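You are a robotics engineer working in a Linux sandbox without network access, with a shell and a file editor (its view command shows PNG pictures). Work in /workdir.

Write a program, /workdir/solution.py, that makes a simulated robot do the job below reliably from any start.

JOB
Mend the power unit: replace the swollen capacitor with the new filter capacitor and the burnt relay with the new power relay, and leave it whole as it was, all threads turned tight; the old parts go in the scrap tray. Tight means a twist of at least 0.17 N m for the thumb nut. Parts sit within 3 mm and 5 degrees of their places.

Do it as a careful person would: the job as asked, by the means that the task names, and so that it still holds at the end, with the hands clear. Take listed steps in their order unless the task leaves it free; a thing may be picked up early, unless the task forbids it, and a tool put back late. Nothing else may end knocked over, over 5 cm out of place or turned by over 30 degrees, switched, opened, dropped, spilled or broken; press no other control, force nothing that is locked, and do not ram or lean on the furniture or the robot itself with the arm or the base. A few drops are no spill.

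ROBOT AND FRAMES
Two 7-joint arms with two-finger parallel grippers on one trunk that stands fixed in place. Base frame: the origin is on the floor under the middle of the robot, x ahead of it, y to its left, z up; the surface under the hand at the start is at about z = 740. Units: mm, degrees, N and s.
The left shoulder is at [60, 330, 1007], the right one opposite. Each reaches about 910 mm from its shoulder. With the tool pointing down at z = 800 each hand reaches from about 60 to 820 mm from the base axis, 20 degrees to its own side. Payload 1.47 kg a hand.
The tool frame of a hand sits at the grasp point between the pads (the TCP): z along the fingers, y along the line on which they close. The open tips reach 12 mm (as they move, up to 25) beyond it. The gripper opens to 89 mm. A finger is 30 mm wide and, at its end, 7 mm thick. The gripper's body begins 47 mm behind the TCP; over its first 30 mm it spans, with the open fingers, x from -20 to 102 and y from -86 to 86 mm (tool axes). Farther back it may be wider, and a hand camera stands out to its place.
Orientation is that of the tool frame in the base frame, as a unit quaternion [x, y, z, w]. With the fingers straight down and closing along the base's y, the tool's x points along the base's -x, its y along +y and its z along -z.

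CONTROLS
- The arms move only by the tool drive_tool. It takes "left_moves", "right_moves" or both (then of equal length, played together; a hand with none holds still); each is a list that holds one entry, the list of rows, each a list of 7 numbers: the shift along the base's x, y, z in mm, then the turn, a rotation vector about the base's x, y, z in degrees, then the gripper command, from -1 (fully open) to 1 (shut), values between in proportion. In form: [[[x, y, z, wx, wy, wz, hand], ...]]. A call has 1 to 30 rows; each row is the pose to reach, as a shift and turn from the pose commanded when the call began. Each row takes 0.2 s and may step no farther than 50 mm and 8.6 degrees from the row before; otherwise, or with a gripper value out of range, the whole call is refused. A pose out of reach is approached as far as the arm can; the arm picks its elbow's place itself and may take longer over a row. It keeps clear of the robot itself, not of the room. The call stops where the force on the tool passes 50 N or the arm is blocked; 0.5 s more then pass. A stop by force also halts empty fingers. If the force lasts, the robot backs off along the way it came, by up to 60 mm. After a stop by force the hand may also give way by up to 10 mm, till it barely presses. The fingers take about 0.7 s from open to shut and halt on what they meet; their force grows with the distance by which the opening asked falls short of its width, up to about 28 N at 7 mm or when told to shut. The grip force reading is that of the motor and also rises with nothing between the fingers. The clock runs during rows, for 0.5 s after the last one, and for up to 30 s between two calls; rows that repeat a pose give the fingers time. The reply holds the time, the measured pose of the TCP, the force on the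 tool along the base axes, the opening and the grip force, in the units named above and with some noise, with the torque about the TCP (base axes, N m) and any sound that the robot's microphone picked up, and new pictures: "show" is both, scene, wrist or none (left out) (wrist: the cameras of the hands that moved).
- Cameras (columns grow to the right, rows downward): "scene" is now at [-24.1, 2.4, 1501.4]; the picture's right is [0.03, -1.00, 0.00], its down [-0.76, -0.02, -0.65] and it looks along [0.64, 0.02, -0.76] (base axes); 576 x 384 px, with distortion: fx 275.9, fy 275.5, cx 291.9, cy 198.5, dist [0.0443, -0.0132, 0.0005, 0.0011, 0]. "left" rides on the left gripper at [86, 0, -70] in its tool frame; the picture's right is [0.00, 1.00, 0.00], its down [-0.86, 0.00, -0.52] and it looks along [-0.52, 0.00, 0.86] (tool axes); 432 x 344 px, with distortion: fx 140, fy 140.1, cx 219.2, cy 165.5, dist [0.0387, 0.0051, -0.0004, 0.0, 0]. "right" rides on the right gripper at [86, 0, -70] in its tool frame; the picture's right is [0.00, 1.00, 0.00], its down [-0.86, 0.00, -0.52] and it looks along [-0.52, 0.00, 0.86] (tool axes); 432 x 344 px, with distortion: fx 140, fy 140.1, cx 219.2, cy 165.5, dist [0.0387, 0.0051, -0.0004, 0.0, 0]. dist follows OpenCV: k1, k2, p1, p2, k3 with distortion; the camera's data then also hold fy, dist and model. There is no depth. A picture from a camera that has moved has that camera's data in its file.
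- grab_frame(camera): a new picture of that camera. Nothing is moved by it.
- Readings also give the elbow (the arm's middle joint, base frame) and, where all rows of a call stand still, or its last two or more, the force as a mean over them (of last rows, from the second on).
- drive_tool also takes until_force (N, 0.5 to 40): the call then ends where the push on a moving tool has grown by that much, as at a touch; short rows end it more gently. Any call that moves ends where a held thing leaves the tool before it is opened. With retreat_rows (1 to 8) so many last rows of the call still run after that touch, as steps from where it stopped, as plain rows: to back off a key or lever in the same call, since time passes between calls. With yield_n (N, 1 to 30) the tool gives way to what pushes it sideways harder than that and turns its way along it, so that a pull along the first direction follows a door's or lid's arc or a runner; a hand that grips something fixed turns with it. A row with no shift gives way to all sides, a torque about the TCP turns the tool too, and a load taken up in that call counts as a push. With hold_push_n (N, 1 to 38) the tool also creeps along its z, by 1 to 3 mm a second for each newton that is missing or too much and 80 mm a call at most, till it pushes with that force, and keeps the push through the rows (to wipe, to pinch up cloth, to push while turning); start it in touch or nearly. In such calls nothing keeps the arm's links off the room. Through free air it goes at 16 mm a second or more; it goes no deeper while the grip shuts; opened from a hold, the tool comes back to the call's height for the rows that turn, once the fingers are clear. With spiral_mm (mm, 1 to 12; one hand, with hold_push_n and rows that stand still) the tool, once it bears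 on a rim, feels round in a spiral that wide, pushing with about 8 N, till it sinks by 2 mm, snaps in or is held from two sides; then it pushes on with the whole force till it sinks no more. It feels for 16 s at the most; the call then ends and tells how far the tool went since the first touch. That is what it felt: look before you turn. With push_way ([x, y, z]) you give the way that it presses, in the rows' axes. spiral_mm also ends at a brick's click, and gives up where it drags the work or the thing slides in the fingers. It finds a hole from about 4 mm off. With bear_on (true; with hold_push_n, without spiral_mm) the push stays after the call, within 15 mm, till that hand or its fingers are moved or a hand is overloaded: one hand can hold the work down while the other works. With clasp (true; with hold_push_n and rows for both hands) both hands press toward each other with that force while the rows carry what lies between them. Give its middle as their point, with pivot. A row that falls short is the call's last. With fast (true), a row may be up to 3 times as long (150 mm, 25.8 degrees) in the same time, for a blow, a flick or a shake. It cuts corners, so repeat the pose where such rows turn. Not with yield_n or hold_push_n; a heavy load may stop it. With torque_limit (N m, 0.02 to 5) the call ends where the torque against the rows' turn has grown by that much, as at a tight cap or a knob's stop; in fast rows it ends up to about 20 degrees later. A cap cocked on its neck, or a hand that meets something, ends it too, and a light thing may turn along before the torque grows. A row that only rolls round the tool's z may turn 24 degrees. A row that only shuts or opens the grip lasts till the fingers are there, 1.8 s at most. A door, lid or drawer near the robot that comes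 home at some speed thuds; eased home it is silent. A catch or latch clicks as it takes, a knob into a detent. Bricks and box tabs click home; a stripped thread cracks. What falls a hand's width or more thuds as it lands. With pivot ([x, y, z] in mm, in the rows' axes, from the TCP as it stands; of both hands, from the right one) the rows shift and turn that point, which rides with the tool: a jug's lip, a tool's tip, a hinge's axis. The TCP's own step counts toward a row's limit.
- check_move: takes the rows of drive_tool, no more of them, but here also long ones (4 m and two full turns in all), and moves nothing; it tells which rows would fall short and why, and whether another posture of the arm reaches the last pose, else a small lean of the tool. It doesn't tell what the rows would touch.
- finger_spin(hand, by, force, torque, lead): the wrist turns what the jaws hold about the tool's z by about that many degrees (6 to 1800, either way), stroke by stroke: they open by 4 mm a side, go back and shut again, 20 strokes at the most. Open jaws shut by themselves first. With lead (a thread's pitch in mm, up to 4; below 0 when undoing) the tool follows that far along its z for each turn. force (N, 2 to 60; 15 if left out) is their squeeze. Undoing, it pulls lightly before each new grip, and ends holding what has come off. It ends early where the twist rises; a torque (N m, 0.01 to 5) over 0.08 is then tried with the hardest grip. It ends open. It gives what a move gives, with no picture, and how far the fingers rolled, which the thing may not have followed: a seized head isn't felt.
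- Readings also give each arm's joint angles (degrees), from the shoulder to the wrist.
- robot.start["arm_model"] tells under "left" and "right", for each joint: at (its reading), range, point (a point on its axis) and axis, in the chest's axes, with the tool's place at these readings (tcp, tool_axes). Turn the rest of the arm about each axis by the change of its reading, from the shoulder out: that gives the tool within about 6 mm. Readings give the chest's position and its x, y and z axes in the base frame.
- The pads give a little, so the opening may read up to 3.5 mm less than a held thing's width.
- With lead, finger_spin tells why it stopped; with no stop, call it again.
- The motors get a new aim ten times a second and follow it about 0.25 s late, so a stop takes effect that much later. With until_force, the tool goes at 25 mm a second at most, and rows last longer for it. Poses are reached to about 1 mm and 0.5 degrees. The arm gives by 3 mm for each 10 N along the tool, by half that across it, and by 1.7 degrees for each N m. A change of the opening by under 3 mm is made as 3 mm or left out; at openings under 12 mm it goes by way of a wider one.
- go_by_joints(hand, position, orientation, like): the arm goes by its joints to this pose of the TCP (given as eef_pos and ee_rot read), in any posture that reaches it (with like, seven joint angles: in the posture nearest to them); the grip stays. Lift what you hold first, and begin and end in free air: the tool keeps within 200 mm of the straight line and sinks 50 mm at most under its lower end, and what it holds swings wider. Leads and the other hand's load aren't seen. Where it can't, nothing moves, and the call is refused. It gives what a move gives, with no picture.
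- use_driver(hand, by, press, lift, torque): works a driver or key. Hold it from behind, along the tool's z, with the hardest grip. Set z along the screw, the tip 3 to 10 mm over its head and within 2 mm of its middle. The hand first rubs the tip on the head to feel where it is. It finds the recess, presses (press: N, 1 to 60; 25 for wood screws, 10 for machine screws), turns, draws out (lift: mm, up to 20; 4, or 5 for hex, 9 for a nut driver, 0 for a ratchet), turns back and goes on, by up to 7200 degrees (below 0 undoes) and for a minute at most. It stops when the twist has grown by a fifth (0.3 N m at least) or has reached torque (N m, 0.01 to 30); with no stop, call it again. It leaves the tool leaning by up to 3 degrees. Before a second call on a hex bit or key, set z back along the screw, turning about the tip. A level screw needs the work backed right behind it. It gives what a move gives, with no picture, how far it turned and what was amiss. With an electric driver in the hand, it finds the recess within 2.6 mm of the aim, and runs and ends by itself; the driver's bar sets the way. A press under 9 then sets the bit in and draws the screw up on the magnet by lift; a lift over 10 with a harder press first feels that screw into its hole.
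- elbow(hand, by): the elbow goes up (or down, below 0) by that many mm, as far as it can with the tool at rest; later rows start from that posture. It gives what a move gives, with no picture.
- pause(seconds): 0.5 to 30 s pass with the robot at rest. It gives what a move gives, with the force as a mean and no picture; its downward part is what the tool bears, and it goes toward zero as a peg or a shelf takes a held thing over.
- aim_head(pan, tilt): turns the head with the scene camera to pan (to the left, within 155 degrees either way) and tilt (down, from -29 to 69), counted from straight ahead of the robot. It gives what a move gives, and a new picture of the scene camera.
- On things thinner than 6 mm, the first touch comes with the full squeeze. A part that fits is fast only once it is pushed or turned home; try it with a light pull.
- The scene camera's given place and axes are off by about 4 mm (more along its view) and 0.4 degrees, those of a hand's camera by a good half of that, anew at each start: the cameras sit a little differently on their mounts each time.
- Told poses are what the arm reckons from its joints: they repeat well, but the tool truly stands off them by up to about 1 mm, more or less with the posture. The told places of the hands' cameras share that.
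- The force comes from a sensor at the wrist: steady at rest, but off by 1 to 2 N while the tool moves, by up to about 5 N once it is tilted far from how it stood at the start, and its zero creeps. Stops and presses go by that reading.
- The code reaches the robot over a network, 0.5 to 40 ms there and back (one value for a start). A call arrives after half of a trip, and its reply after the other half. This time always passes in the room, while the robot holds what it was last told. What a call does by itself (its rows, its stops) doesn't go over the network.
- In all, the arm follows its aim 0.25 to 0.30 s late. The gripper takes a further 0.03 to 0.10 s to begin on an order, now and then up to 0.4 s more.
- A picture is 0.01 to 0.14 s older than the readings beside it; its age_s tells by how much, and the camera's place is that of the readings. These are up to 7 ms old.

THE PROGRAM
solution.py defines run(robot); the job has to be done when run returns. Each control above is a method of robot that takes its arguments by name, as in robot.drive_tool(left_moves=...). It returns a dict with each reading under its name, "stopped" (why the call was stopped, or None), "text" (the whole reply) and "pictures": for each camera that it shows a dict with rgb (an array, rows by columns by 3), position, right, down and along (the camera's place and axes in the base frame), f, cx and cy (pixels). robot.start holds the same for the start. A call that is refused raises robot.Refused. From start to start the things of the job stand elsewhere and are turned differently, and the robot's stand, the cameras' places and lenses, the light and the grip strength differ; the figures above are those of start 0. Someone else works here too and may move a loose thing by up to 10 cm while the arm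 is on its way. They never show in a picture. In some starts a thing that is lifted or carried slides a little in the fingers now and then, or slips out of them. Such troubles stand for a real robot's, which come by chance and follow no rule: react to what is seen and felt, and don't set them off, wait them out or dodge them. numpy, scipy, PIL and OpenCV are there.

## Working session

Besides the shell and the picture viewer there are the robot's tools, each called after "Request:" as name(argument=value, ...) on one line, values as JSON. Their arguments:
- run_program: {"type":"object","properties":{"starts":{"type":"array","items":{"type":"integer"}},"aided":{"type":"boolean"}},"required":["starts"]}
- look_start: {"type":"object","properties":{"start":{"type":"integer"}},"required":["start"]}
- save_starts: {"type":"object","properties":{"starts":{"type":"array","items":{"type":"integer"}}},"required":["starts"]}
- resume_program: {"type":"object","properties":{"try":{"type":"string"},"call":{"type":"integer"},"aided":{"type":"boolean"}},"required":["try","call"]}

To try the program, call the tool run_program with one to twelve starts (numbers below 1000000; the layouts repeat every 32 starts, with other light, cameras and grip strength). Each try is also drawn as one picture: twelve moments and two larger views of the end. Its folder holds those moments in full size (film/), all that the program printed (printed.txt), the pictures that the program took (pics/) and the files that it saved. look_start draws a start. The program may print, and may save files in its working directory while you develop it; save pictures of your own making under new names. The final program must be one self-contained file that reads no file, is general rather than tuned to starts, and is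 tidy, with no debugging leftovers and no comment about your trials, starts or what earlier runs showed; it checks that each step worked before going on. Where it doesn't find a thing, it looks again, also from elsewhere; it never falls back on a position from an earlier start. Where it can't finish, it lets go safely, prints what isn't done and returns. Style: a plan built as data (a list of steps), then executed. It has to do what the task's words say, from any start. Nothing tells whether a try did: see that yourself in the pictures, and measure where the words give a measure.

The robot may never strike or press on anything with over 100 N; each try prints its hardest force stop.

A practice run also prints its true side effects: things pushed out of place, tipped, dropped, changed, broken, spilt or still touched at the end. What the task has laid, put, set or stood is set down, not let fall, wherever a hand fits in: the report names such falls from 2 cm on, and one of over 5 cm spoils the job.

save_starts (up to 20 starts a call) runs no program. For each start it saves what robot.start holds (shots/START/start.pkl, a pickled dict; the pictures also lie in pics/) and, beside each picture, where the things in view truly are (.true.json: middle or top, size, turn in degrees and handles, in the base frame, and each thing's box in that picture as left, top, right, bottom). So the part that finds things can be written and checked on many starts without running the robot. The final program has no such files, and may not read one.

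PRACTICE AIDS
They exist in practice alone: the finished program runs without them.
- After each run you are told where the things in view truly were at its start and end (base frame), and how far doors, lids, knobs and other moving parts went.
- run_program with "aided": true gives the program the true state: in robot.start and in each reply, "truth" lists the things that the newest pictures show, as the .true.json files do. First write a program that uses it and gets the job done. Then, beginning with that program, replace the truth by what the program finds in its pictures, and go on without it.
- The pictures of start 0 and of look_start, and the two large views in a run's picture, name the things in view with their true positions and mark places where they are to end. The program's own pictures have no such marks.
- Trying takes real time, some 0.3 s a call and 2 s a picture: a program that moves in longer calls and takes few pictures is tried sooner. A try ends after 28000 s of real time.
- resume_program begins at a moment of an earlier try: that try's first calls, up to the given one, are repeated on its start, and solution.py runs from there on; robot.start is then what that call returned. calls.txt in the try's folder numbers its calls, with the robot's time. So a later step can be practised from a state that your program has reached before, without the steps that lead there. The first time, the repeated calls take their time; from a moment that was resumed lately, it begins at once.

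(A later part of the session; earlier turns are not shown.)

```bash
cd /workdir; cat dev/src/10_base.py dev/src/20_chain.py dev/src/22_shapes.py
```

```text
"""Mend the power unit: swap its capacitor and its relay, then close it up again.

The left hand takes the thumb nut and the guard off and puts them back. The right hand pulls the old parts,
sets them in the tray and plugs in the new ones. These lie on their sides, so the left hand lifts each one by
its pin end and offers it to the right hand, which takes it by the head.

Things are found by fitting their shapes to the pictures of the hand cameras, anew before each step.
The steps are listed in PLAN, at the end.

Lengths are in mm, angles in degrees, forces in N; poses are 4 x 4 matrices.
"""
import copy
import itertools
from collections import namedtuple

import cv2
import numpy as np
from scipy.spatial.distance import cdist
from scipy.spatial.transform import Rotation as Rot

TABLE = 740.0


class Failed(Exception):
    """A step that can't be finished."""


class Slipped(Exception):
    """An attempt that went wrong in a way that a fresh attempt may mend."""


# ---------------------------------------------------------------- poses

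def shift(x=0.0, y=0.0, z=0.0):
    pose = np.eye(4)
    pose[:3, 3] = x, y, z
    return pose


def turn(x=0.0, y=0.0, z=0.0):
    pose = np.eye(4)
    pose[:3, :3] = cv2.Rodrigues(np.radians([x, y, z]))[0]
    return pose


def inv(pose):
    return np.linalg.inv(pose)


def carry(pose, points):
    return np.asarray(points, float) @ pose[:3, :3].T + pose[:3, 3]


def rotvec(pose):
    return Rot.from_matrix(pose[:3, :3]).as_rotvec(degrees=True)


def heading(vector):
    return float(np.degrees(np.arctan2(vector[1], vector[0])))


def wrap(angle, period=360.0):
    return (angle + period / 2) % period - period / 2


def unit_vector(vector):
    vector = np.asarray(vector, float)
    return vector / np.maximum(np.linalg.norm(vector, axis=-1, keepdims=True), 1e-9)


def flat(x, y, z=TABLE, yaw=0.0):
    """The pose of a level thing."""
    return shift(x, y, z) @ turn(z=yaw)


FINGERS_DOWN = turn(y=180)


def over(x, y, z, yaw=0.0):
    """A tool pose with the fingers down; at yaw 0 the camera is on the robot's side."""
    return flat(x, y, z, yaw) @ FINGERS_DOWN


def raised(pose, by):
    return shift(z=by) @ pose


def at_height(pose, z):
    return raised(pose, z - pose[2, 3])


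def apart(first, second):
    return float(np.linalg.norm((first - second)[:3, 3]))


def aligning(start, end):
    """The least turn that takes one direction into another."""
    axis = np.cross(start, end)
    return turn(*unit_vector(axis) * np.degrees(np.arctan2(np.linalg.norm(axis), np.dot(start, end))))


UP = np.array([0.0, 0.0, 1.0])
LEVEL = np.eye(4)
Box = namedtuple("Box", "pose half")


def box(pose, x, y, z):
    """The box that spans these ranges in the frame of the pose."""
    low, high = np.array([x, y, z], float).T
    return Box(pose @ shift(*(low + high) / 2), (high - low) / 2)


def distance_to(boxes, points):
    """The signed distance from each point to the nearest of the boxes."""
    nearest = np.full(points.shape[:-1], 1e4)
    for pose, half in boxes:
        beyond = np.abs((points - pose[:3, 3]) @ pose[:3, :3]) - half
        gap = np.linalg.norm(np.maximum(beyond, 0), axis=-1) + np.minimum(beyond.max(-1), 0)
        nearest = np.minimum(nearest, gap)
    return nearest


# ---------------------------------------------------------------- arm geometry

OPEN = 89.0
FINGER_HALF = 15.0
LINKS = 11


def tip_reach(width):
    """How far the fingertips stand beyond the TCP at this opening."""
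    return float(np.interp(width, [0, 22, 36, 45, 60, 75, 89], [24.6, 25.4, 24.7, 23.7, 21.1, 17.2, 12.3]))


def hand_balls(width):
    """Balls (x, y, z, radius) in the tool frame that cover the fingers, the body and the camera."""
    tip, half = tip_reach(width), width / 2
    balls = [(0, 0, -140, 48), (-36, 0, -100, 27), (86, 0, -70, 26), (50, 0, -100, 24)]
    for side in (-1, 1):
        balls += [(x, side * (half + 4), tip - back, 4.5) for x in (-11, 0, 11) for back in (4.5, 12, 20, 28, 36)]
        balls += [(x, side * (half + 8), tip - back, 5.5) for x in (-5, 5) for back in (19, 28, 36)]
        balls += [(0, side * (half + 10), tip - 46, 14), (0, side * (half + 24), tip - 63, 19),
                  (0, side * 24, -80, 33), (0, side * 20, -112, 38)]
    return np.array(balls, float)


class Chain:
    """The joints of one arm. Its methods take many postures at once, one to a row."""

    def __init__(self, start, side):
        model = start["arm_model"][side]
        chest = np.eye(4)
        chest[:3, :3], chest[:3, 3] = np.array(start["chest axes"]).T, start["chest position"]
        self.zero, self.mirror = np.array(model["at"]), 1 if side == "left" else -1
        self.low, self.high = np.array(model["range"]).T
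        self.points = carry(chest, model["point"])
        self.axes = unit_vector(model["axis"]) @ chest[:3, :3].T
        self.tool = np.eye(4)
        self.tool[:3, :3] = Rot.from_matrix(np.array(model["tool_axes"]).T).as_matrix()
        self.tool[:3, 3] = model["tcp"]
        self.tool = chest @ self.tool
        self.cross = np.array([np.cross(np.eye(3), axis) for axis in self.axes])

    def forward(self, postures):
        """The tool poses, and the points and axes of the joints."""
        angles = np.radians(np.atleast_2d(postures) - self.zero)[..., None, None]
        turns = np.eye(3) + np.sin(angles) * self.cross + (1 - np.cos(angles)) * (self.cross @ self.cross)
        links = np.tile(np.eye(4), turns.shape[:2] + (1, 1))
        links[..., :3, :3] = turns
        links[..., :3, 3] = self.points - np.einsum("njab,jb->nja", turns, self.points)
        for joint in range(1, 7):
            links[:, joint] = links[:, joint - 1] @ links[:, joint]
        points = np.einsum("njab,jb->nja", links[..., :3, :3], self.points) + links[..., :3, 3]
        axes = np.einsum("njab,jb->nja", links[..., :3, :3], self.axes)
        return links[:, 6] @ self.tool, points, axes

    def _toward(self, postures, pose, damping):
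        """The least change of the joints that leads toward the pose, and how far off the tool is."""
        tools, points, axes = self.forward(postures)
        lever = 200.0
        jacobian = np.concatenate([np.cross(axes, tools[:, None, :3, 3] - points), lever * axes], -1)
        off = np.c_[pose[..., :3, 3] - tools[:, :3, 3],
                    lever * Rot.from_matrix(pose[..., :3, :3] @ tools[:, :3, :3].transpose(0, 2, 1)).as_rotvec()]
        normal = jacobian.transpose(0, 2, 1) @ jacobian + damping ** 2 * np.eye(6)
        change = (jacobian @ np.linalg.solve(normal, off[..., None]))[..., 0]
        return np.degrees(change), np.linalg.norm(off, axis=1)

    def postures(self, pose, near):
        """A spread of postures that reach the pose, with the elbow up and the forearm not turned over."""
        bearing = heading(pose[:3, 3] - self.points[0]) * np.sign(self.axes[0, 2])
        found = np.array([near] + [[bearing - 0.6 * swivel, 35, swivel, 90, wrist, 70, near[6]]
                                   for swivel in range(-120, 121, 15) for wrist in (-70, 0, 70)], float)
        for _ in range(28):
            change, off = self._toward(found, pose, 8.0)
            found += change * np.minimum(1, 25 / (np.abs(change).max(1, keepdims=True) + 1e-9))
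        found = wrap(found)
        return found[(off < 0.5) & (self.play(found) > 3) & (np.abs(found[:, 4]) < 125)]

    def follow(self, postures, poses):
        """The postures that the controller passes while the tool moves through these poses."""
        postures, path = np.atleast_2d(postures).astype(float), []
        for pose in poses:
            for _ in range(2):
                change, off = self._toward(postures, pose, 2.0)
                postures = postures + np.clip(change, -15, 15)
            path.append(np.where(off[:, None] < 3, postures, self.high))
        return np.stack(path, 1)

    def play(self, postures):
        """How far the joint nearest to its end is from that end."""
        return np.minimum(postures - self.low, self.high - postures).min(-1)

    def balls(self, postures, hand):
        """The middles and radii of balls that cover the arm: LINKS of them, then the given ones of the hand."""
        tools, points, axes = self.forward(postures)
        shoulder, elbow, wrist, flange = points[:, 0], points[:, 3], points[:, 5], points[:, 6]
        upper, forearm = (axis * np.sign(np.sum(axis * along, 1, keepdims=True))
                          for axis, along in ((axes[:, 2], elbow - shoulder), (axes[:, 4], wrist - elbow)))
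        bracket = self.mirror * axes[:, 3]
        links = [(shoulder + 140 * upper, 65), (shoulder + 255 * upper - 10 * bracket, 52),
                 (elbow - 20 * bracket, 55), (elbow + 72 * bracket, 58),
                 (wrist - 255 * forearm + 68 * bracket, 55), (wrist - 230 * forearm, 55),
                 (wrist - 140 * forearm, 52), (wrist - 25 * forearm + 50 * axes[:, 5], 48),
                 (wrist - 25 * forearm - 50 * axes[:, 5], 48), (flange - 110 * tools[:, :3, 2], 55),
                 (flange - 40 * tools[:, :3, 2], 50)]
        held = hand[:, :3] @ tools[:, :3, :3].transpose(0, 2, 1) + tools[:, None, :3, 3]
        middles = np.concatenate([np.stack([middle for middle, _ in links], 1), held], 1)
        return middles, np.r_[[radius for _, radius in links], hand[:, 3]]


def poses_between(first, last, step=15.0, angle=6.0, least=1):
    """Poses along the straight way from one pose to another, without the first."""
    way, spin = last[:3, 3] - first[:3, 3], rotvec(last @ inv(first))
    count = max(least, int(np.ceil(max(np.linalg.norm(way) / step, np.linalg.norm(spin) / angle) - 1e-6)))
    poses = []
    for share in np.arange(1, count + 1) / count:
        pose = turn(*spin * share) @ first
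        pose[:3, 3] = first[:3, 3] + way * share
        poses.append(pose)
    return poses


# ---------------------------------------------------------------- shapes

class Shape:
    """What a camera sees of a thing.

    edges: rows of (point, direction, normal of one face, normal of the other face, way to the redder side).
    spots: rows of (point, normal times area), each with the name of its colour.
    solids: boxes that hide what lies behind them.
    """

    def __init__(self, edges, spots, colours, solids=()):
        self.edges, self.spots = np.reshape(edges, (-1, 5, 3)), np.reshape(spots, (-1, 2, 3))
        self.colours, self.solids = np.array(colours, str), list(solids)

    def __add__(self, other):
        return Shape(np.vstack([self.edges, other.edges]), np.vstack([self.spots, other.spots]),
                     np.r_[self.colours, other.colours], self.solids + other.solids)

    def placed(self, pose):
        edges, spots = self.edges @ pose[:3, :3].T, self.spots @ pose[:3, :3].T
        edges[:, 0] += pose[:3, 3]
        spots[:, 0] += pose[:3, 3]
        return Shape(edges, spots, self.colours, [Box(pose @ place, half) for place, half in self.solids])

    def edges_only(self):
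        return Shape(self.edges, [], [])

    @property
    def middle(self):
        return self.edges[:, 0].mean(0)


NOTHING = Shape([], [], [])
# Whether a colour is redder (1) or bluer (-1) than what usually lies beside it.
WARMTH = {"blue": -1, "slate": -1, "orange": 1, "red": 1, "yellow": 1, "brass": 1, "cream": 1, "silver": 1}


def rectangle(x, y):
    return np.array([[x[0], y[0]], [x[1], y[0]], [x[1], y[1]], [x[0], y[1]]], float)


def square(half):
    return rectangle((-half, half), (-half, half))


def circle(radius, count=36):
    angles = np.linspace(0, 2 * np.pi, count, endpoint=False)
    return radius * np.c_[np.cos(angles), np.sin(angles)]


def shares(length, step):
    count = max(1, round(length / step))
    return (np.arange(count) + 0.5) / count


def line(start, end, normal, other=(0, 0, 0), step=2.5, warm=(0, 0, 0)):
    """An edge between faces with these normals; with one normal, a border painted on that face."""
    start, way = np.array(start, float), np.subtract(end, start)
    return Shape([[start + share * way, unit_vector(way), normal, other, warm]
                  for share in shares(np.linalg.norm(way), step)], [], [])


def face(outline, z, colour, up=1.0, step=2.5):
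    """The spots of a level face."""
    low, size = outline.min(0), np.ptp(outline, axis=0)
    grid = [low + size * (a, b) for a in shares(size[0], step) for b in shares(size[1], step)]
    spots = [[(*point, z), (0, 0, up * size.prod() / len(grid))] for point in grid
             if colour and cv2.pointPolygonTest(outline.astype(np.float32), tuple(point), False) > 0]
    return Shape([], spots, [colour] * len(spots))


def patch(outline, z, colour, step=2.5):
    """A level patch of colour with its border."""
    borders = (line((*a, z), (*b, z), UP, step=step, warm=WARMTH.get(colour, 0) * np.cross(UP, (*b - a, 0)))
               for a, b in zip(outline, np.roll(outline, -1, 0)))
    return sum(borders, face(outline, z, colour, step=1.5 * step))


def prism(outline, z, side=None, top=None, bottom=None, step=2.5, rims=(0, 1)):
    """An upright solid with these colours; rims tells which of the lower and the upper rim show as edges."""
    shape = face(outline, z[1], top, 1.0, 1.5 * step) + face(outline, z[0], bottom, -1.0, 1.5 * step)
    ends, cold = np.roll(outline, -1, 0), -WARMTH.get(side, 0)
    normals = unit_vector(np.c_[(ends - outline)[:, ::-1] * (1, -1), np.zeros(len(ends))])
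    for a, b, normal, before in zip(outline, ends, normals, np.roll(normals, 1, 0)):
        shape += line((*a, z[0]), (*a, z[1]), normal, before, step, cold * (normal + before))
        for rim in rims:
            lid = (2 * rim - 1) * UP
            shape += line((*a, z[rim]), (*b, z[rim]), normal, lid, step, cold * (normal + lid))
        wide, high = np.linalg.norm(b - a), z[1] - z[0]
        grid = [(*(a + (b - a) * s), z[0] + high * t) for s in shares(wide, 2 * step) for t in shares(high, 2 * step)]
        if side:
            shape += Shape([], [[point, normal * wide * high / len(grid)] for point in grid], [side] * len(grid))
    return shape


def solid(x, y, z):
    return Shape([], [], [], [box(np.eye(4), x, y, z)])


def corners(of, count=2):
    """The corners of a box, or a lattice in it with so many points along each edge."""
    return carry(of.pose, np.array(list(itertools.product(np.linspace(-1, 1, count), repeat=3))) * of.half)


def hidden(points, eye, boxes):
    """Which points lie behind one of the boxes."""
    behind = np.zeros(len(points), bool)
    for pose, half in boxes:
        start = (eye - pose[:3, 3]) @ pose[:3, :3]
        way = (points - eye) @ pose[:3, :3] + 1e-9
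        cuts = np.stack([(0.6 - half - start) / way, (half - 0.6 - start) / way])
        behind |= np.maximum(cuts.min(0).max(1), 0) < np.minimum(cuts.max(0).min(1), 1)
    return behind
```

```bash
cd /workdir; cat dev/src/25_view.py
```

```text
# ---------------------------------------------------------------- pictures

NOMINAL_MOUNT = shift(86, 0, -70) @ turn(y=-31.12) @ turn(z=90)

# Hue (middle, half width), and the ranges of saturation and of brightness against the picture's highlights.
# A bore's brightness is taken against its surroundings; for a slotted wall, it is that of the ripple.
COLOURS = {
    "table": ((195, 30), (0.04, 0.24), (0.6, 9)),
    "slate": ((215, 14), (0.20, 0.60), (0.12, 0.85)),
    "blue": ((228, 12), (0.33, 9), (0.10, 9)),
    "orange": ((22, 14), (0.26, 9), (0.06, 9)),
    "red": ((0, 10), (0.45, 9), (0.22, 9)),
    "yellow": ((51, 11), (0.30, 9), (0.40, 9)),
    "brass": ((42, 12), (0.30, 9), (0.15, 9)),
    "bore": ((30, 35), (0.40, 9), (-9, 0.72)),
    "brown": ((33, 22), (0.13, 0.68), (-9, 0.8)),
    "slotted": ((0, 999), (-9, 0.3), (0.13, 9)),
    "silver": ((0, 999), (-9, 0.28), (0.25, 9)),
    "white": ((0, 999), (-9, 0.055), (0.85, 9)),
    "black": ((0, 999), (-9, 0.7), (-9, 0.28)),
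}
# How much a match proves, for colours that the surroundings have as well.
PROOF = {"silver": 0.05, "black": 0.6}


def ramp(value, width):
    return np.clip(0.5 + value / width, 0, 1)


class View:
    """A hand camera's picture and the camera's pose (x right, y down, z along the view)."""

    def __init__(self, picture, tool, width, mount):
        rgb = np.asarray(picture["rgb"], np.float32)
        body = rgb[-34:, 170:270].mean((0, 1))
        rgb = rgb * (body.mean() / body)
        self.rgb = rgb / np.percentile(rgb[:260].max(-1), 88)
        self.lens = np.array([[picture["f"], 0, picture["cx"] - 0.5],
                              [0, picture.get("fy", picture["f"]), picture["cy"] - 0.5], [0, 0, 1]])
        self.dist = np.array(picture.get("dist", np.zeros(5)), float)
        self.tool, self.width, self.pose = tool, width, tool @ mount
        self.eye = self.pose[:3, 3]
        self.hsv = cv2.cvtColor(cv2.GaussianBlur(self.rgb, (0, 0), 0.7), cv2.COLOR_RGB2HSV)
        self.clear = np.zeros(rgb.shape[:2], np.float32)
        self.clear[2:-2, 2:-2] = 1
        self.maps = {}

    def pixels(self, points):
        """Where points of the base frame show in the picture."""
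        local = (np.asarray(points, float) - self.eye) @ self.pose[:3, :3]
        x, y = np.moveaxis(np.clip(local[..., :2] / np.maximum(local[..., 2:], 1e-3), -3, 3), -1, 0)
        k1, k2, p1, p2, k3 = self.dist
        r2 = x * x + y * y
        scale = 1 + np.minimum(r2, 4) * (k1 + np.minimum(r2, 4) * (k2 + k3 * np.minimum(r2, 4)))
        bent = np.stack([x * scale + 2 * p1 * x * y + p2 * (r2 + 2 * x * x),
                         y * scale + p1 * (r2 + 2 * y * y) + 2 * p2 * x * y], -1)
        return bent * self.lens.diagonal()[:2] + self.lens[:2, 2]

    def without(self, hulls):
        """A copy in which whatever lies in line with each of these sets of corners counts as hidden."""
        view = copy.copy(self)
        view.clear, view.maps = self.clear.copy(), {}
        for points in hulls:
            hull = cv2.convexHull(np.round(self.pixels(points)).astype(np.int32))
            cv2.fillConvexPoly(view.clear, hull, 0)
            cv2.polylines(view.clear, [hull], True, 0, 2)
        return view

    def without_boxes(self, boxes):
        """A copy without these boxes, which may reach to behind the camera."""
        hulls = []
        for points in (corners(each, 2 + int(each.half.max() / 15)) for each in boxes):
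            local = carry(inv(self.pose), points)
            hulls.append(points[np.abs(local[:, :2]).max(1) < 3 * (local[:, 2] - 5)])
        return self.without(filter(len, hulls))

    def without_hand(self):
        tip, half = tip_reach(self.width), self.width / 2
        pad = [(0, 0), (7.5, 0), (12, 14), (0, 46), (15, 46)]
        link = [(2, 34), (20, 34), (2, 66), (86 - half, tip + 62)]
        hulls = [[(x, side * (half + out), tip - back) for out, back in outline for x in (-FINGER_HALF, FINGER_HALF)]
                 for outline in (pad, link) for side in (-1, 1)]
        hulls.append([(x, y, -57) for x in (0, 53) for y in (-60, 60)])
        return self.without([carry(self.tool, hull) for hull in hulls])

    def colour(self, name):
        """For each pixel up to 1 where it has that colour, less than 0 where it hasn't, and 0 where it is hidden."""
        if name.startswith("not "):
            return 0.4 * self.clear - self.colour(name[4:])
        if name not in self.maps:
            (hue, hues), (pale, rich), (dim, bright) = COLOURS[name]
            h, s, v = np.moveaxis(self.hsv, -1, 0)
            if name == "bore":
                v = v / np.maximum(cv2.morphologyEx(v, cv2.MORPH_CLOSE, np.ones((11, 11))), 1e-3)
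            elif name == "slotted":
                low, high = (cv2.morphologyEx(v, way, np.ones((7, 7))) for way in (cv2.MORPH_OPEN, cv2.MORPH_CLOSE))
                v = cv2.GaussianBlur((high - low) / (high + 0.1), (0, 0), 1.5)
            match = (ramp(hues - np.abs(wrap(h - hue)), 6) * ramp(s - pale, 0.04 + 0.15 * max(pale, 0))
                     * ramp(rich - s, 0.08) * ramp(v - dim, 0.1) * ramp(bright - v, 0.12))
            self.maps[name] = (((0.6 + PROOF.get(name, 1)) * match - 0.6) * self.clear).astype(np.float32)
        return self.maps[name]

    def outlines(self):
        """A map of twice the size that peaks on edges, faint or strong, and tells which way they run."""
        if "outlines" not in self.maps:
            large = cv2.resize(self.rgb, None, fx=2, fy=2, interpolation=cv2.INTER_CUBIC)
            light = cv2.GaussianBlur(np.maximum(large, 0.01) ** 1.5, (0, 0), 1.0)
            dx, dy = (cv2.Sobel(light, -1, *order, scale=0.25) for order in ((1, 0), (0, 1)))
            xx, yy, xy = (dx * dx).sum(-1), (dy * dy).sum(-1), (dx * dy).sum(-1)
            around = cv2.GaussianBlur(xx + yy, (0, 0), 3.0) + 0.001 * light.mean(-1) ** (2 / 3)
            self.maps["outlines"] = np.dstack([xx - yy, 2 * xy]) / around[..., None]
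        return self.maps["outlines"]

    @staticmethod
    def read(image, pixels, method=cv2.INTER_LINEAR):
        """The image's values at pixels given as a table of rows and columns."""
        return cv2.remap(image, pixels.astype(np.float32), None, method, borderMode=cv2.BORDER_CONSTANT)

    def shows(self, name, points):
        """The colour's agreement at points of the base frame, given as a table of rows and columns."""
        return self.read(self.colour(name), self.pixels(points))


# ---------------------------------------------------------------- fitting shapes to pictures

def nudged(pose, pivot, axes, nudges):
    """The pose after each row of nudges: a shift along the axes and a turn about them at the pivot."""
    nudges, pivot, axes = np.atleast_2d(nudges), carry(pose, pivot), axes[:3, :3]
    turns = Rot.from_rotvec(nudges[:, 3:] @ axes.T, degrees=True).as_matrix()
    poses = np.tile(np.eye(4), (len(nudges), 1, 1))
    poses[:, :3, :3] = turns @ pose[:3, :3]
    poses[:, :3, 3] = pivot + nudges[:, :3] @ axes.T + turns @ (pose[:3, 3] - pivot)
    return poses


def likeness(shape, poses, views):
    """How well the shape's colours agree with the pictures at each pose, from -1 to 1."""
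    poses = np.reshape(poses, (-1, 4, 4))
    turns = poses[:, :3, :3].transpose(0, 2, 1)
    points, normals = shape.spots[:, 0] @ turns + poses[:, None, :3, 3], shape.spots[:, 1] @ turns
    score, total = np.zeros(len(poses)), np.zeros(len(poses))
    for view in views:
        toward = view.eye - points
        areas = np.maximum(np.sum(normals * toward, -1), 0) / np.sum(toward * toward, -1) ** 1.5
        pixels = view.pixels(points)
        for name in np.unique(shape.colours):
            chosen = shape.colours == name
            score += np.sum(areas[:, chosen] * view.read(view.colour(name), pixels[:, chosen]), 1)
        total += np.sum(areas * (0.4 + 0.6 * view.read(view.clear, pixels)), 1)
    return score / max(total.max(), 1e-9)


def seek(shape, pose, views, spread, axes=LEVEL, rounds=9, count=140):
    """Search round a pose for the one where the colours agree best. Gives it and its likeness."""
    random, spread = np.random.default_rng(1), np.array(spread, float)
    middle, reach = np.zeros(6), spread
    for _ in range(rounds):
        nudges = np.vstack([middle, middle + reach * random.normal(size=(count, 6))])
        far = np.sum((nudges / np.maximum(spread, 1e-9)) ** 2, 1)
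        scores = likeness(shape, nudged(pose, shape.middle, axes, nudges), views) - 0.002 * far
        best = nudges[np.argsort(-scores)[:count // 12]]
        middle, reach = best[:count // 30].mean(0), 0.3 * reach + 0.8 * best.std(0)
    found = nudged(pose, shape.middle, axes, middle)[0]
    return found, likeness(shape, found, views)[0]


def edges_in_sight(shape, pose, view):
    """The shape's outlines, creases and painted borders that face the camera."""
    eye = carry(inv(pose), view.eye)
    points, _, first, second, _ = np.moveaxis(shape.edges, 1, 0)
    facing = np.array([np.sum(normal * unit_vector(eye - points), 1) for normal in (first, second)])
    crease = (np.sum(first * second, 1) < 0.7) & (facing.min(0) > 0.2)
    return shape.edges[(((facing[0] > 0) ^ (facing[1] > 0)) | crease) & ~hidden(points, eye, shape.solids)]


def trace(shape, pose, views, spread, axes=LEVEL):
    """Search round a pose for the one whose edges the pictures show best. It must fit clearly better to lie far off.

    Colours play no part, as a glossy thing takes on those of its surroundings when seen from close by.
    """
    random, spread, sights = np.random.default_rng(1), np.array(spread, float), []
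    for view in views:
        points, ways = np.moveaxis(edges_in_sight(shape, pose, view)[:, :2], 1, 0)
        x, y = (view.pixels(carry(pose, points + ways)) - view.pixels(carry(pose, points))).T
        lengths = np.hypot(x, y) + 1e-6
        sights.append((view, points, np.c_[y * y - x * x, -2 * x * y] / lengths[:, None] / lengths.sum()))
    nudges = random.normal(size=(1500, 6)) * random.uniform(0.1, 1.5, (1500, 1))
    for jitter in 0.25 * 0.65 ** np.arange(7):
        poses = nudged(pose, shape.middle, axes, nudges * spread)
        scores = -0.03 * np.sum(np.log1p((4 * nudges) ** 2) + 0.3 * nudges ** 2, 1)
        for view, points, weights in sights:
            pixels = view.pixels(points @ poses[:, :3, :3].transpose(0, 2, 1) + poses[:, None, :3, 3])
            scores += np.einsum("nec,ec->n", view.read(view.outlines(), 2 * pixels + 0.5), weights)
        best = nudges[np.argsort(-scores)[:40]]
        one, other = best[random.integers(40, size=(2, 400))]
        nudges = np.vstack([best, np.repeat(best, 10, 0) + 0.5 * (one - other) * (jitter < 0.15)
                            + jitter * random.normal(size=(400, 6)) * random.uniform(size=(400, 1))])
    return poses[scores.argmax()]


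# Blur spreads the bright side of an edge into the dark one, by up to so many pixels.
GLARE = 0.8


def edge_offsets(shape, pose, view, reach):
    """The shape's points on edges in sight, their normals in the picture, and where the picture has an edge."""
    edges = edges_in_sight(shape, pose, view)
    pixels = view.pixels(carry(pose, edges[:, 0]))
    shown = view.read(view.clear, pixels[None])[0] > 0.9 if len(edges) else []
    (points, ways, _, _, warm), pixels = np.moveaxis(edges[shown], 1, 0), pixels[shown]
    if not len(points):
        return points, pixels, np.zeros(0), np.zeros(0)
    along = unit_vector(view.pixels(carry(pose, points + 0.5 * ways)) - pixels)
    across = along[:, ::-1] * (1, -1)
    sense = np.sign(np.sum((view.pixels(carry(pose, points + 0.5 * unit_vector(warm))) - pixels) * across, 1))
    steps = np.arange(-reach - 1, reach + 1.01, 0.5)
    scan = pixels[:, None] + steps[:, None] * across[:, None]
    profile = sum(view.read(view.rgb, scan + side * along[:, None], cv2.INTER_CUBIC) for side in (-1, 0, 1)) / 3
    profile = cv2.GaussianBlur(profile, (5, 1), 1.0, borderType=cv2.BORDER_REPLICATE)
    slope = np.linalg.norm(profile[:, 2:] - profile[:, :-2], axis=-1)
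    warmth = (profile[..., 0] - profile[..., 2]) / (np.abs(profile[..., 0] + profile[..., 2]) + 0.08)
    before, here, after = slope[:, :-2], slope[:, 1:-1], slope[:, 2:]
    peaks = here * (here >= before) * (here > after)
    peaks *= ramp(sense[:, None] * (warmth[:, 4:] - warmth[:, :-4]) + 0.015, 0.06)
    rows, best = np.arange(len(points)), np.argmax(peaks * np.exp(-(steps[2:-2] / reach) ** 2), 1)
    bend = np.minimum(before + after - 2 * here, -1e-6)[rows, best]
    offsets = steps[2:-2][best] + np.clip(0.25 * (before - after)[rows, best] / bend, -0.25, 0.25)
    one, other = np.maximum([profile[rows, best].sum(1), profile[rows, best + 4].sum(1)], 0.01)
    offsets -= GLARE * (one - other) / (one + other)
    return points, across, offsets, peaks[rows, best] ** 2 / (peaks[rows, best] ** 2 + 0.04 ** 2)


def snap(shape, pose, views, spread, axes=LEVEL, reaches=(3, 3, 2, 2, 1.5, 1.5, 1.5)):
    """Move a nearly right pose till the shape's edges lie on the pictures'. Gives it and the share that do."""
    nudge, share = np.zeros(6), 0.0
    prior = 1 / np.maximum(spread, 1e-3) ** 2
    for reach in reaches:
        poses = nudged(pose, shape.middle, axes, nudge + np.vstack([np.zeros(6), 0.01 * np.eye(6)]))
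        rows = []
        for view in views:
            points, across, offsets, trust = edge_offsets(shape, poses[0], view, reach)
            pixels = view.pixels([carry(each, points) for each in poses])
            rows.append(np.c_[np.sum((pixels[1:] - pixels[0]) * across, -1).T / 0.01, offsets, trust])
        rows = np.vstack(rows)
        slopes, offsets, trust, step = rows[:, :6], rows[:, 6], rows[:, 7], np.zeros(6)
        for scale in (0.6 * reach, 0.35 * reach, 0.3 * reach):
            weights = trust / (1 + ((offsets - slopes @ step) / scale) ** 2) ** 2
            step = np.linalg.solve(slopes.T * weights @ slopes + np.diag(prior),
                                   slopes.T @ (weights * offsets) - prior * nudge)
        nudge += step
        share = np.sum(trust * (np.abs(offsets - slopes @ step) < 0.75)) / max(len(trust), 20)
    return nudged(pose, shape.middle, axes, nudge)[0], share


def agreement(shape, pose, view):
    """How well the shape's colours and edges together agree with the picture, up to 2."""
    return likeness(shape, pose, [view])[0] + snap(shape, pose, [view], [0.3] * 6, reaches=[1.5])[1]


def find_mount(picture, width):
    """How a hand's camera truly sits, from where its own fingers show in a picture."""
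    view, pads = View(picture, np.eye(4), width, NOMINAL_MOUNT), pad_shape(width)
    rough, _ = seek(pads, np.eye(4), [view], (2, 2, 1, 0, 0, 0), NOMINAL_MOUNT)
    fine, share = snap(pads, rough, [view], (3, 3, 4, 0, 0, 0), NOMINAL_MOUNT, (4, 3, 3, 2, 2, 1.5, 1.5))
    return inv(fine) @ NOMINAL_MOUNT, share


def grid(x, y, z, step):
    """A table of level points that covers these ranges."""
    return np.stack(np.broadcast_arrays(np.arange(*x, step)[:, None], np.arange(*y, step), z), -1)


def find_table(views):
    """The ranges of x and y that the table's top covers, or None."""
    points, top = grid((150, 1100), (-700, 900), TABLE, 5), False
    for view in views:  # Under a colour cast the wall may have the table's hue, but it is paler.
        bluish, richness = view.shows("table", points) > 0.3, view.read(view.hsv[..., 1], view.pixels(points))
        top |= bluish & (richness > 0.65 * np.median(richness[bluish] if bluish.any() else 1))
    _, labels, sizes, _ = cv2.connectedComponentsWithStats(cv2.morphologyEx(
        top.astype(np.uint8), cv2.MORPH_OPEN, np.ones((5, 5))))
    if len(sizes) < 2 or sizes[1:, cv2.CC_STAT_AREA].max() < 3000:
        return None
    x, y, _ = points[labels == 1 + sizes[1:, cv2.CC_STAT_AREA].argmax()].T
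    return tuple(np.percentile(x, [0.3, 99.7])), tuple(np.percentile(y, [0.3, 99.7]))


def search(thing, rest, count, views, x, y, level):
    """Look for a thing that rests in this way within these ranges. Gives the poses where its colours agree best."""
    shape, step, found = thing.shape, thing.size / 5, []
    anchor = carry(rest, shape.spots[shape.colours == thing.colour, 0].mean(0))
    cells = grid(x, y, level + anchor[2], step)
    if cells.size:
        coloured = np.max([view.shows(thing.colour, cells) for view in views], 0)
        cells = cells[cv2.morphologyEx(coloured, cv2.MORPH_CLOSE, np.ones((5, 5))) > 0.05]
    if not cells.size:
        return found
    turned = np.array([turn(z=yaw) @ shift(*-anchor) @ rest for yaw in thing.yaws])
    tried = np.concatenate([shift(*cell) @ turned for cell in cells[::1 + len(cells) // 300]])
    scores = likeness(shape, tried, views)
    while len(found) < count and scores.max() > 0:
        pose = tried[scores.argmax()]
        found.append(seek(shape, pose, views, (0.6 * step, 0.6 * step, 0, 0, 0, 9), rounds=6, count=90)[0])
        alike = tried[:, :3, thing.axis] @ pose[:3, thing.axis] > 0.7
        scores[alike & (np.linalg.norm((tried - pose)[:, :3, 3], axis=1) < thing.size)] = -1
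    return found
```

```bash
cd /workdir; cat dev/src/27_things.py
```

```text
# ---------------------------------------------------------------- the things of the job

def pad_shape(width):
    """The outlines of the finger pads in the tool frame; they tell how the camera sits on its mount."""
    pads = NOTHING
    for side in (-1, 1):
        outline = (line((15, 1.5 * side, -1), (15, 5 * side, -1), (1, 0, 0), step=0.6)
                   + line((15, 7.85 * side, -3), (15, 7.85 * side, -11), (1, 0, 0), step=1.6)
                   + line((15, 8.8 * side, -18), (15, 8.8 * side, -32), (1, 0, 0), step=2)
                   + line((11, 0.45 * side, 0), (-10, 0.45 * side, 0), (0, -side, 0), step=2)
                   + line((-14.9, 0, -4), (-14.9, 0, -34), (0, -side, 0), step=2)
                   + face(rectangle((-15, 15), (-40, 0)), 0, "black", side).placed(turn(x=90))
                   + face(rectangle((0, 40), sorted((0, 8 * side))), 15, "black").placed(turn(y=90)))
        pads += outline.placed(shift(0, side * width / 2, tip_reach(width)))
    return pads


def vented_wall(slots, length, half):
    """A wall of the guard, with its outside at z = 0. Its slots count only where they are seen fairly square on."""
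    borders = (line((x + side, -length / 2, z), (x + side, length / 2, z), normal, normal / 2, step=7)
               for x in slots for side in (-1.6, 1.6) for z, normal in ((0, UP), (-1.5, -UP)))
    fields = (face(rectangle((x - 3.5, x + 3.5), (-length / 2, length / 2)), 0, "slotted", 4.0, 7) for x in slots)
    return sum((*borders, *fields), solid((-half, half), (-28, 27), (-1.8, 0)))


# The unit's frame lies on the table under its middle, with y toward the transformer.
STUD = shift(0, -48, 0)
BASE_TOP, SOCKET_TOP, STUD_TOP = 27.0, 36.8, 90.0
SOCKETS = (patch(square(13.8), SOCKET_TOP, "cream", 1.5).placed(STUD @ shift(x=-31))
           + patch(rectangle((-11.9, 11.9), (-14.8, 14.8)), SOCKET_TOP, "cream", 1.5).placed(STUD @ shift(x=31)))
LABEL = (-58, -40), (11, 81)
FITTINGS = [box(STUD @ shift(x=x), (-14, 14), (-15, 15), (BASE_TOP, SOCKET_TOP)) for x in (-31, 31)]
FITTINGS.append(box(LEVEL, *LABEL, (BASE_TOP, BASE_TOP + 1.5)))
PEGS = sum((patch(square(2.8), 31, "black", 1.5).placed(STUD @ shift(x, y)) for x in (-52, 52) for y in (-22.3, 22.3)),
           NOTHING)
UNIT = (prism(rectangle((-66.7, 66.7), (-94.7, 94.7)), (3, BASE_TOP), "slate", step=4).edges_only()
        + face(rectangle((-37, 66), (-16, 10)), BASE_TOP, "slate", step=8)
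        + face(rectangle((-66, -38), (-16, 7)), BASE_TOP, "slate", step=8)
        + face(rectangle((40, 66), (10, 94)), BASE_TOP, "slate", step=8)
        + face(rectangle((-66, 66), (-94, -79)), BASE_TOP, "slate", step=8)
        + face(rectangle((-66, 66), (84, 94)), BASE_TOP, "slate", step=8)
        + patch(rectangle(*LABEL), BASE_TOP, "yellow", 4)
        + patch(rectangle((-10, 10), (22, 76)), 81, None, 5)
        + face(rectangle((-30, -17), (31, 65)), 74, "brass", step=5) + (SOCKETS + PEGS).edges_only()
        + solid((-67, 67), (-95, 95), (3, BASE_TOP)) + solid((-15, 15), (17, 80), (BASE_TOP, 81))
        + solid((-33, 33), (28, 68), (BASE_TOP + 8, 74)) + solid((-3, 3), (-3, 3), (BASE_TOP, STUD_TOP)).placed(STUD))

# A part's frame lies under the middle of its body, with z from the pins to the head and the key mark toward -y.
CAPACITOR = sum((line((3 * side, -14.6, 4), (3 * side, -14.6, 33), (0.17 * side, -1, 0), warm=(-side, 0, 0))
                 for side in (-1, 1)),
                prism(circle(14.75), (0.6, 35.3), "blue", None, "blue") + patch(circle(12.4, 24), 35.3, "silver"))
CAPACITOR.colours = np.where((CAPACITOR.spots[:, 0, 1] < -14.4) & (CAPACITOR.spots[:, 0, 2] > 3), "silver",
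                             CAPACITOR.colours)
RELAY = sum((line((12.8, -12, 3.6), (12.8, 12, 3.6), (1, 0, 0), warm=UP).placed(turn(z=angle))
             for angle in (0, 90, 180, 270)),
            prism(square(12.55), (3.6, 29.3), "orange", "orange", rims=(1,))
            + prism(square(12.55), (0, 3.6), "black", None, "black", rims=(0,)))
OLD_CAPACITOR = prism(circle(14.75), (0.6, 35.3), "brown", "brown", "brown")
OLD_RELAY = prism(square(12.55), (0, 29.3), "brown", "brown", "black")
BORE = face(circle(2.4, 10), 0, "bore", 6.0, 1.2) + patch(circle(2.9, 20), 0, None)
NUT = sum((solid((-10.6, 10.6), (-4.4, 4.4), (4, 13)).placed(turn(z=angle)) for angle in (0, 45, 90, 135)),
          prism(circle(11, 28), (4, 13), "brass", "brass", "brass", step=2)
          + prism(circle(6.5, 12), (0, 4), "brass", None, None, 3, (0,))
          + BORE.placed(shift(z=13)) + BORE.placed(turn(x=180)))
GUARD = sum((vented_wall(range(-reach, reach + 1, 8), 31, half).placed(turn(z=yaw) @ shift(0, -out, 29.5) @ turn(x=90))
             for yaw, out, half, reach in ((0, 28, 58, 48), (90, 58, 28, 16), (180, 28, 58, 48), (270, 58, 28, 16))),
            vented_wall([side * x for side in (-1, 1) for x in range(20, 49, 7)], 35, 58).placed(shift(z=56))
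            + prism(rectangle((-58, 58), (-28, 28)), (0, 56), "silver", "silver", "silver", step=4)
            + patch(rectangle((-56, 56), (-26, 26)), 0, "slotted", 4).placed(turn(x=180)))
TRAY_FLOOR = 4.0
TRAY = sum((solid((-65, 65), sorted((46 * side, 50 * side)), (0, 22))
            + solid(sorted((61 * side, 65 * side)), (-50, 50), (0, 22)) for side in (-1, 1)),
           prism(rectangle((-63, 63), (-48, 48)), (0, 22), "red", "red", step=7, rims=(1,))
           + solid((-65, 65), (-50, 50), (0, TRAY_FLOOR)))
POSTER_LEAN = turn(y=-60)
POSTER = ((patch(rectangle((0, 297), (-210, 210)), 0, None, 12)
           + face(rectangle((0, 60), (-210, 210)), 0, "not table", step=14)
           + solid((0, 297), (-210, 210), (-40, 0))).placed(POSTER_LEAN)
          + face(rectangle((-36, 0), (-250, 250)), 0, "table", step=14)
          + face(rectangle((0, 45), (210, 270)), 0, "table", step=10)
          + face(rectangle((0, 45), (-270, -210)), 0, "table", step=10))
PINS = 8.0
OFFER_HOLD = 10.5
LEAN = 25.0


class Thing:
    """A thing on the table: how it looks, the room that it takes, and where it was last seen."""

    def __init__(self, name, shape, colour, size, bounds=None, yaws=range(0, 360, 15)):
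        self.name, self.shape, self.colour, self.size = name, shape, colour, size
        self.bounds, self.rests, self.yaws, self.axis = bounds or shape.solids, [LEVEL], yaws, 0
        self.seen, self.recalled, self.holder, self.fitted, self.fell = None, None, None, False, False

    @property
    def pose(self):
        return self.seen

    @property
    def middle(self):
        return carry(self.pose, self.bounds[0].pose[:3, 3])

    def boxes(self, frame=LEVEL):
        return [] if self.pose is None else [Box(frame @ self.pose @ pose, half) for pose, half in self.bounds]

    def look_alikes(self, pose):
        """This pose, and others that may be taken for it."""
        return [pose]


class Piece(Thing):
    """A thing that belongs on the unit, at its home. It is either fitted there, held, or lies loose.

    It is picked up for one of three purposes: to use it, to move it elsewhere, or to tip it onto a better face.
    """

    def __init__(self, name, shape, colour, extent, unit, home, fitted, depth, pins=0.0, is_round=False):
        x, y, z = extent
        super().__init__(name, shape, colour, y, [box(LEVEL, (-x / 2, x / 2), (-y / 2, y / 2), (0, z))])
        self.unit, self.home, self.fitted, self.is_new = unit, STUD @ home, fitted, not fitted
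        self.width, self.length, self.depth, self.pins, self.is_round = y, z, depth, pins, is_round
        self.grip, self.purpose, self.up, self.balked = None, None, UP, False
        self.close_views, self.axis = [], 2 * (x == y)
        self.rests = [shift(z=pins), shift(z=z) @ turn(y=180), shift(z=y / 2) @ turn(x=-90)]
        if x != y:
            self.rests.append(shift(z=x / 2) @ turn(y=90))

    @property
    def pose(self):
        if self.holder:
            return self.holder.pose @ self.grip
        return self.place if self.fitted else self.seen

    @property
    def place(self):
        return None if self.unit.pose is None else self.unit.pose @ self.home

    @property
    def top(self):
        return self.face_toward(self.pose[2, :3])

    def look_alikes(self, pose):
        middle = self.bounds[0].pose
        flips = [turn(y=180)] if self.axis else [turn(x=angle) for angle in (90, 180, 270)]
        return [pose] + [raised(pose @ middle @ flip @ inv(middle), -self.pins * round(pose[2, 2])) for flip in flips]

    def leanings(self, eye):
        """Poses in which it leans on something, with its top in line with where it seems to be."""
        top, (middle, half) = shift(*self.middle + UP * self.span(self.top) / 2), self.bounds[0]
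        for bearing, tilt in itertools.product(range(0, 360, 45), (12, 24)):
            pose, sight = top @ turn(*tilt * turn(z=bearing)[:3, 0]) @ inv(top) @ self.pose, eye - top[:3, 3]
            yield shift(*sight / sight[2] * (TABLE - corners(Box(pose @ middle, half))[:, 2].min())) @ pose

    def face_toward(self, direction):
        """The normal, in its own frame, of the part of its surface that faces most in this direction."""
        if abs(unit_vector(direction)[2]) > 0.7:
            return np.sign(direction[2]) * UP
        angle = heading(direction)
        return turn(z=angle if self.is_round else 90 * round(angle / 90))[:3, 0]

    def span(self, way):
        """How far it extends along a direction of its own frame."""
        if self.is_round:
            return self.width * np.hypot(*way[:2]) + self.length * abs(way[2])
        return 2 * np.abs(way) @ self.bounds[0].half

    def tips_left(self, top):
        """How often it has to be tipped before it can be used, if this face is up."""
        if self.pins:
            return int(self.is_new and abs(top[2]) > 0.5)
        return 0 if top[2] > 0.5 else 1 if abs(top[2]) < 0.5 and (self.is_round or abs(top[0]) > 0.5) else 2

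    def tipped(self, tool):
        """What points up when a hand that takes it at this slanting pose has tipped it, all but onto its next face."""
        toward = -tool[:3, 2] @ self.pose[:3, :3]
        return unit_vector(self.face_toward(toward - toward @ self.top * self.top) + 0.14 * self.top)

    def head_grasp(self, depth=None):
        """The tool pose, in its own frame, at which the fingertips reach this far down from its head.

        The hand that takes a plug-in part leans toward the robot, as it can't reach the sockets otherwise.
        """
        head = shift(z=self.length - (self.depth if depth is None else depth))
        if self.pins:
            head = head @ shift(x=-6) @ turn(y=-LEAN) @ shift(x=FINGER_HALF) @ turn(z=180)
        return head @ FINGERS_DOWN @ shift(z=-tip_reach(self.width))

    def resting(self, x, y, level, yaw):
        """The pose in which it would rest at this spot once set down, turned by yaw about the vertical."""
        pose = turn(z=yaw) @ aligning(self.pose[:3, :3] @ self.up, UP) @ self.pose
        high = self.span(self.up) / 2 + self.pins * (self.up[2] > 0.5)
        return shift(*(x, y, level + high) - carry(pose, self.bounds[0].pose[:3, 3])) @ pose

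    def _grasp_frames(self):
        """Frames at its middle, with z out of its top and y along a line on which the fingers can close."""
        top, axes = self.top, np.eye(4)
        lies = abs(top[2]) < 0.5
        ahead = -UP if lies else np.array([-1.0, 0, 0])
        axes[:3, :3] = np.array([ahead, np.cross(top, ahead), top]).T
        turned = [axes @ turn(z=yaw) for yaw in range(0, 360, 30 if self.is_round and not lies else 90)]
        middle = self.pose @ self.bounds[0].pose
        return [middle @ each for each in turned if abs(self.span(each[:3, 1]) - self.width) < 1]

    def _tipping_grasps(self):
        """Slanting grasps after which the hand can set it on a better face without meeting the table first."""
        balls, rise = hand_balls(self.width + 16), max(self.span(self.top) / 2 - 22, 0)
        radii = balls[:, 3] + 7 * (balls[:, 3] > 10)
        for frame, pitch, aside, deep in itertools.product(self._grasp_frames(), (35, 45, 55, 62), (0, 6, 11), (1, 4)):
            for side in (-1, 1):
                tool = (frame @ shift(z=rise) @ turn(y=side * pitch) @ turn(x=180)
                        @ shift(x=-side * aside, z=deep - tip_reach(self.width)))
                up, points = self.tipped(tool), carry(inv(self.pose @ self.bounds[0].pose) @ tool, balls[:, :3])
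                fall = max((radii - points @ up).max() - self.span(up) / 2, 0)
                if fall < 5 and self.tips_left(up) < self.tips_left(self.top):
                    yield 0.3 * pitch + aside - 4 * deep + 3 * fall, tool

    def grasps(self, purpose):
        """Tool poses that take it from above, each with how awkward it is.

        A new part is taken by its pin end for use, with the pins toward the camera, so that its head stands out.
        """
        top, frames = self.top, self._grasp_frames()
        if purpose == "tip":
            yield from self._tipping_grasps()
        if purpose == "tip" or purpose == "use" and self.tips_left(top):
            return
        alongs, pitches = (0, 7, -7), (0, 15, -15, 30, -30, 45, -45)
        rolls = (0, 12, -12, 24, -24, 36, -36) if abs(top[2]) < 0.5 and self.is_round else (0, 8, -8, 16, -16)
        if purpose == "use" and self.is_new:
            frames, alongs, pitches = frames[:1], (self.length / 2 - OFFER_HOLD + FINGER_HALF,), (0, 12, 22)
        elif purpose == "use" and not self.pins:
            alongs = pitches = rolls = (0,)
        high = self.span(top)
        depth = min(26, high - (3 if self.pins else 1.5)) - high / 2
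        for frame, along, pitch, roll in itertools.product(frames, alongs, pitches, rolls):
            dip = FINGER_HALF * np.sin(np.radians(abs(pitch))) + np.sin(np.radians(abs(roll))) * self.width / 4
            tool = (frame @ shift(x=along, z=max(-2 - depth, 0)) @ turn(x=roll) @ turn(y=pitch) @ turn(x=180)
                    @ shift(z=max(depth - dip, 1) - tip_reach(self.width)))
            backward = purpose == "use" and not (self.pins or self.is_round) and frame is not frames[0]
            yield 2 * abs(along) + abs(pitch) + abs(roll) * (1 if self.is_round else 3) + 20 * backward, tool


def read_stripe(view, pose):
    """The turn about a capacitor's axis that brings its frame's -y to the white stripe, or None.

    A highlight on the sleeve is pale as well, but it stays bluish and fades out slowly on both sides.
    """
    angles = np.arange(-180.0, 180.0, 2.0)
    outward = np.c_[np.sin(np.radians(angles)), -np.cos(np.radians(angles)), 0 * angles]
    points = carry(pose, 15 * outward[:, None] + np.arange(13.0, 33.0)[:, None] * UP)
    facing = np.sum(outward @ pose[:3, :3].T * unit_vector(view.eye - points[:, 0]), 1)
    pixels = view.pixels(points)
    _, green, blue = np.moveaxis(view.read(view.rgb, pixels), -1, 0)
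    pale = np.percentile(np.clip(green / np.maximum(blue, 0.05), 0, 1), 30, axis=1)
    shown = (view.read(view.clear, pixels).mean(1) > 0.7) & (facing > 0.25)

    def round_about(values, steps):
        return np.array([np.roll(values, step) for step in steps])

    band = round_about(pale, range(-4, 5)).min(0)
    steep, gentle = np.sort([round_about(pale, side * np.arange(8, 11)).mean(0) for side in (-1, 1)], 0)
    stripe = (band > 0.83) & (band - steep > 0.21) & (band - gentle > 0.04) & round_about(shown, range(-10, 11)).all(0)
    return angles[np.argmax(stripe * round_about(pale, range(-6, 7)).mean(0))] if stripe.any() else None


def read_label(view, pose):
    """The turn about a relay's axis that brings its frame's -y to the bar beside the print on its head, or None."""
    if unit_vector(view.eye - pose[:3, 3]) @ pose[:3, 2] < 0.5:
        return None
    x, y, _ = np.moveaxis(grid((-12, 12.1), (-12.5, 12.6), 0, 0.5), -1, 0)
    bar = (np.abs(y + 10.6) < 0.8) & (np.abs(x) < 10)
    lines = (np.abs(np.abs(x + 1.1) - 3.7) < 1.7) & (np.abs(y - 0.5) < 8.5)
    label, matches = (1.5 * bar + lines).astype(np.float32), []
    for angle in (0, 90, 180, 270):
        pixels = view.pixels(carry(pose @ turn(z=angle), grid((-15, 15.1), (-15, 15.1), 29.6, 0.5)))
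        red, green, blue = np.moveaxis(view.read(view.rgb, pixels, cv2.INTER_CUBIC), -1, 0)
        paint = np.clip(2.5 * (red - blue), 0, np.maximum(red, 0))
        closed = cv2.morphologyEx(np.pad(paint, 8), cv2.MORPH_CLOSE, np.ones((9, 9)))[8:-8, 8:-8]
        ink = (closed - paint) / (closed + 0.1)
        matches.append(cv2.matchTemplate(np.sqrt(ink), label, cv2.TM_CCOEFF_NORMED).max())
    second, first = np.sort(matches)[-2:]
    return 90.0 * np.argmax(matches) if first > max(second + 0.12, 0.5) else None
```

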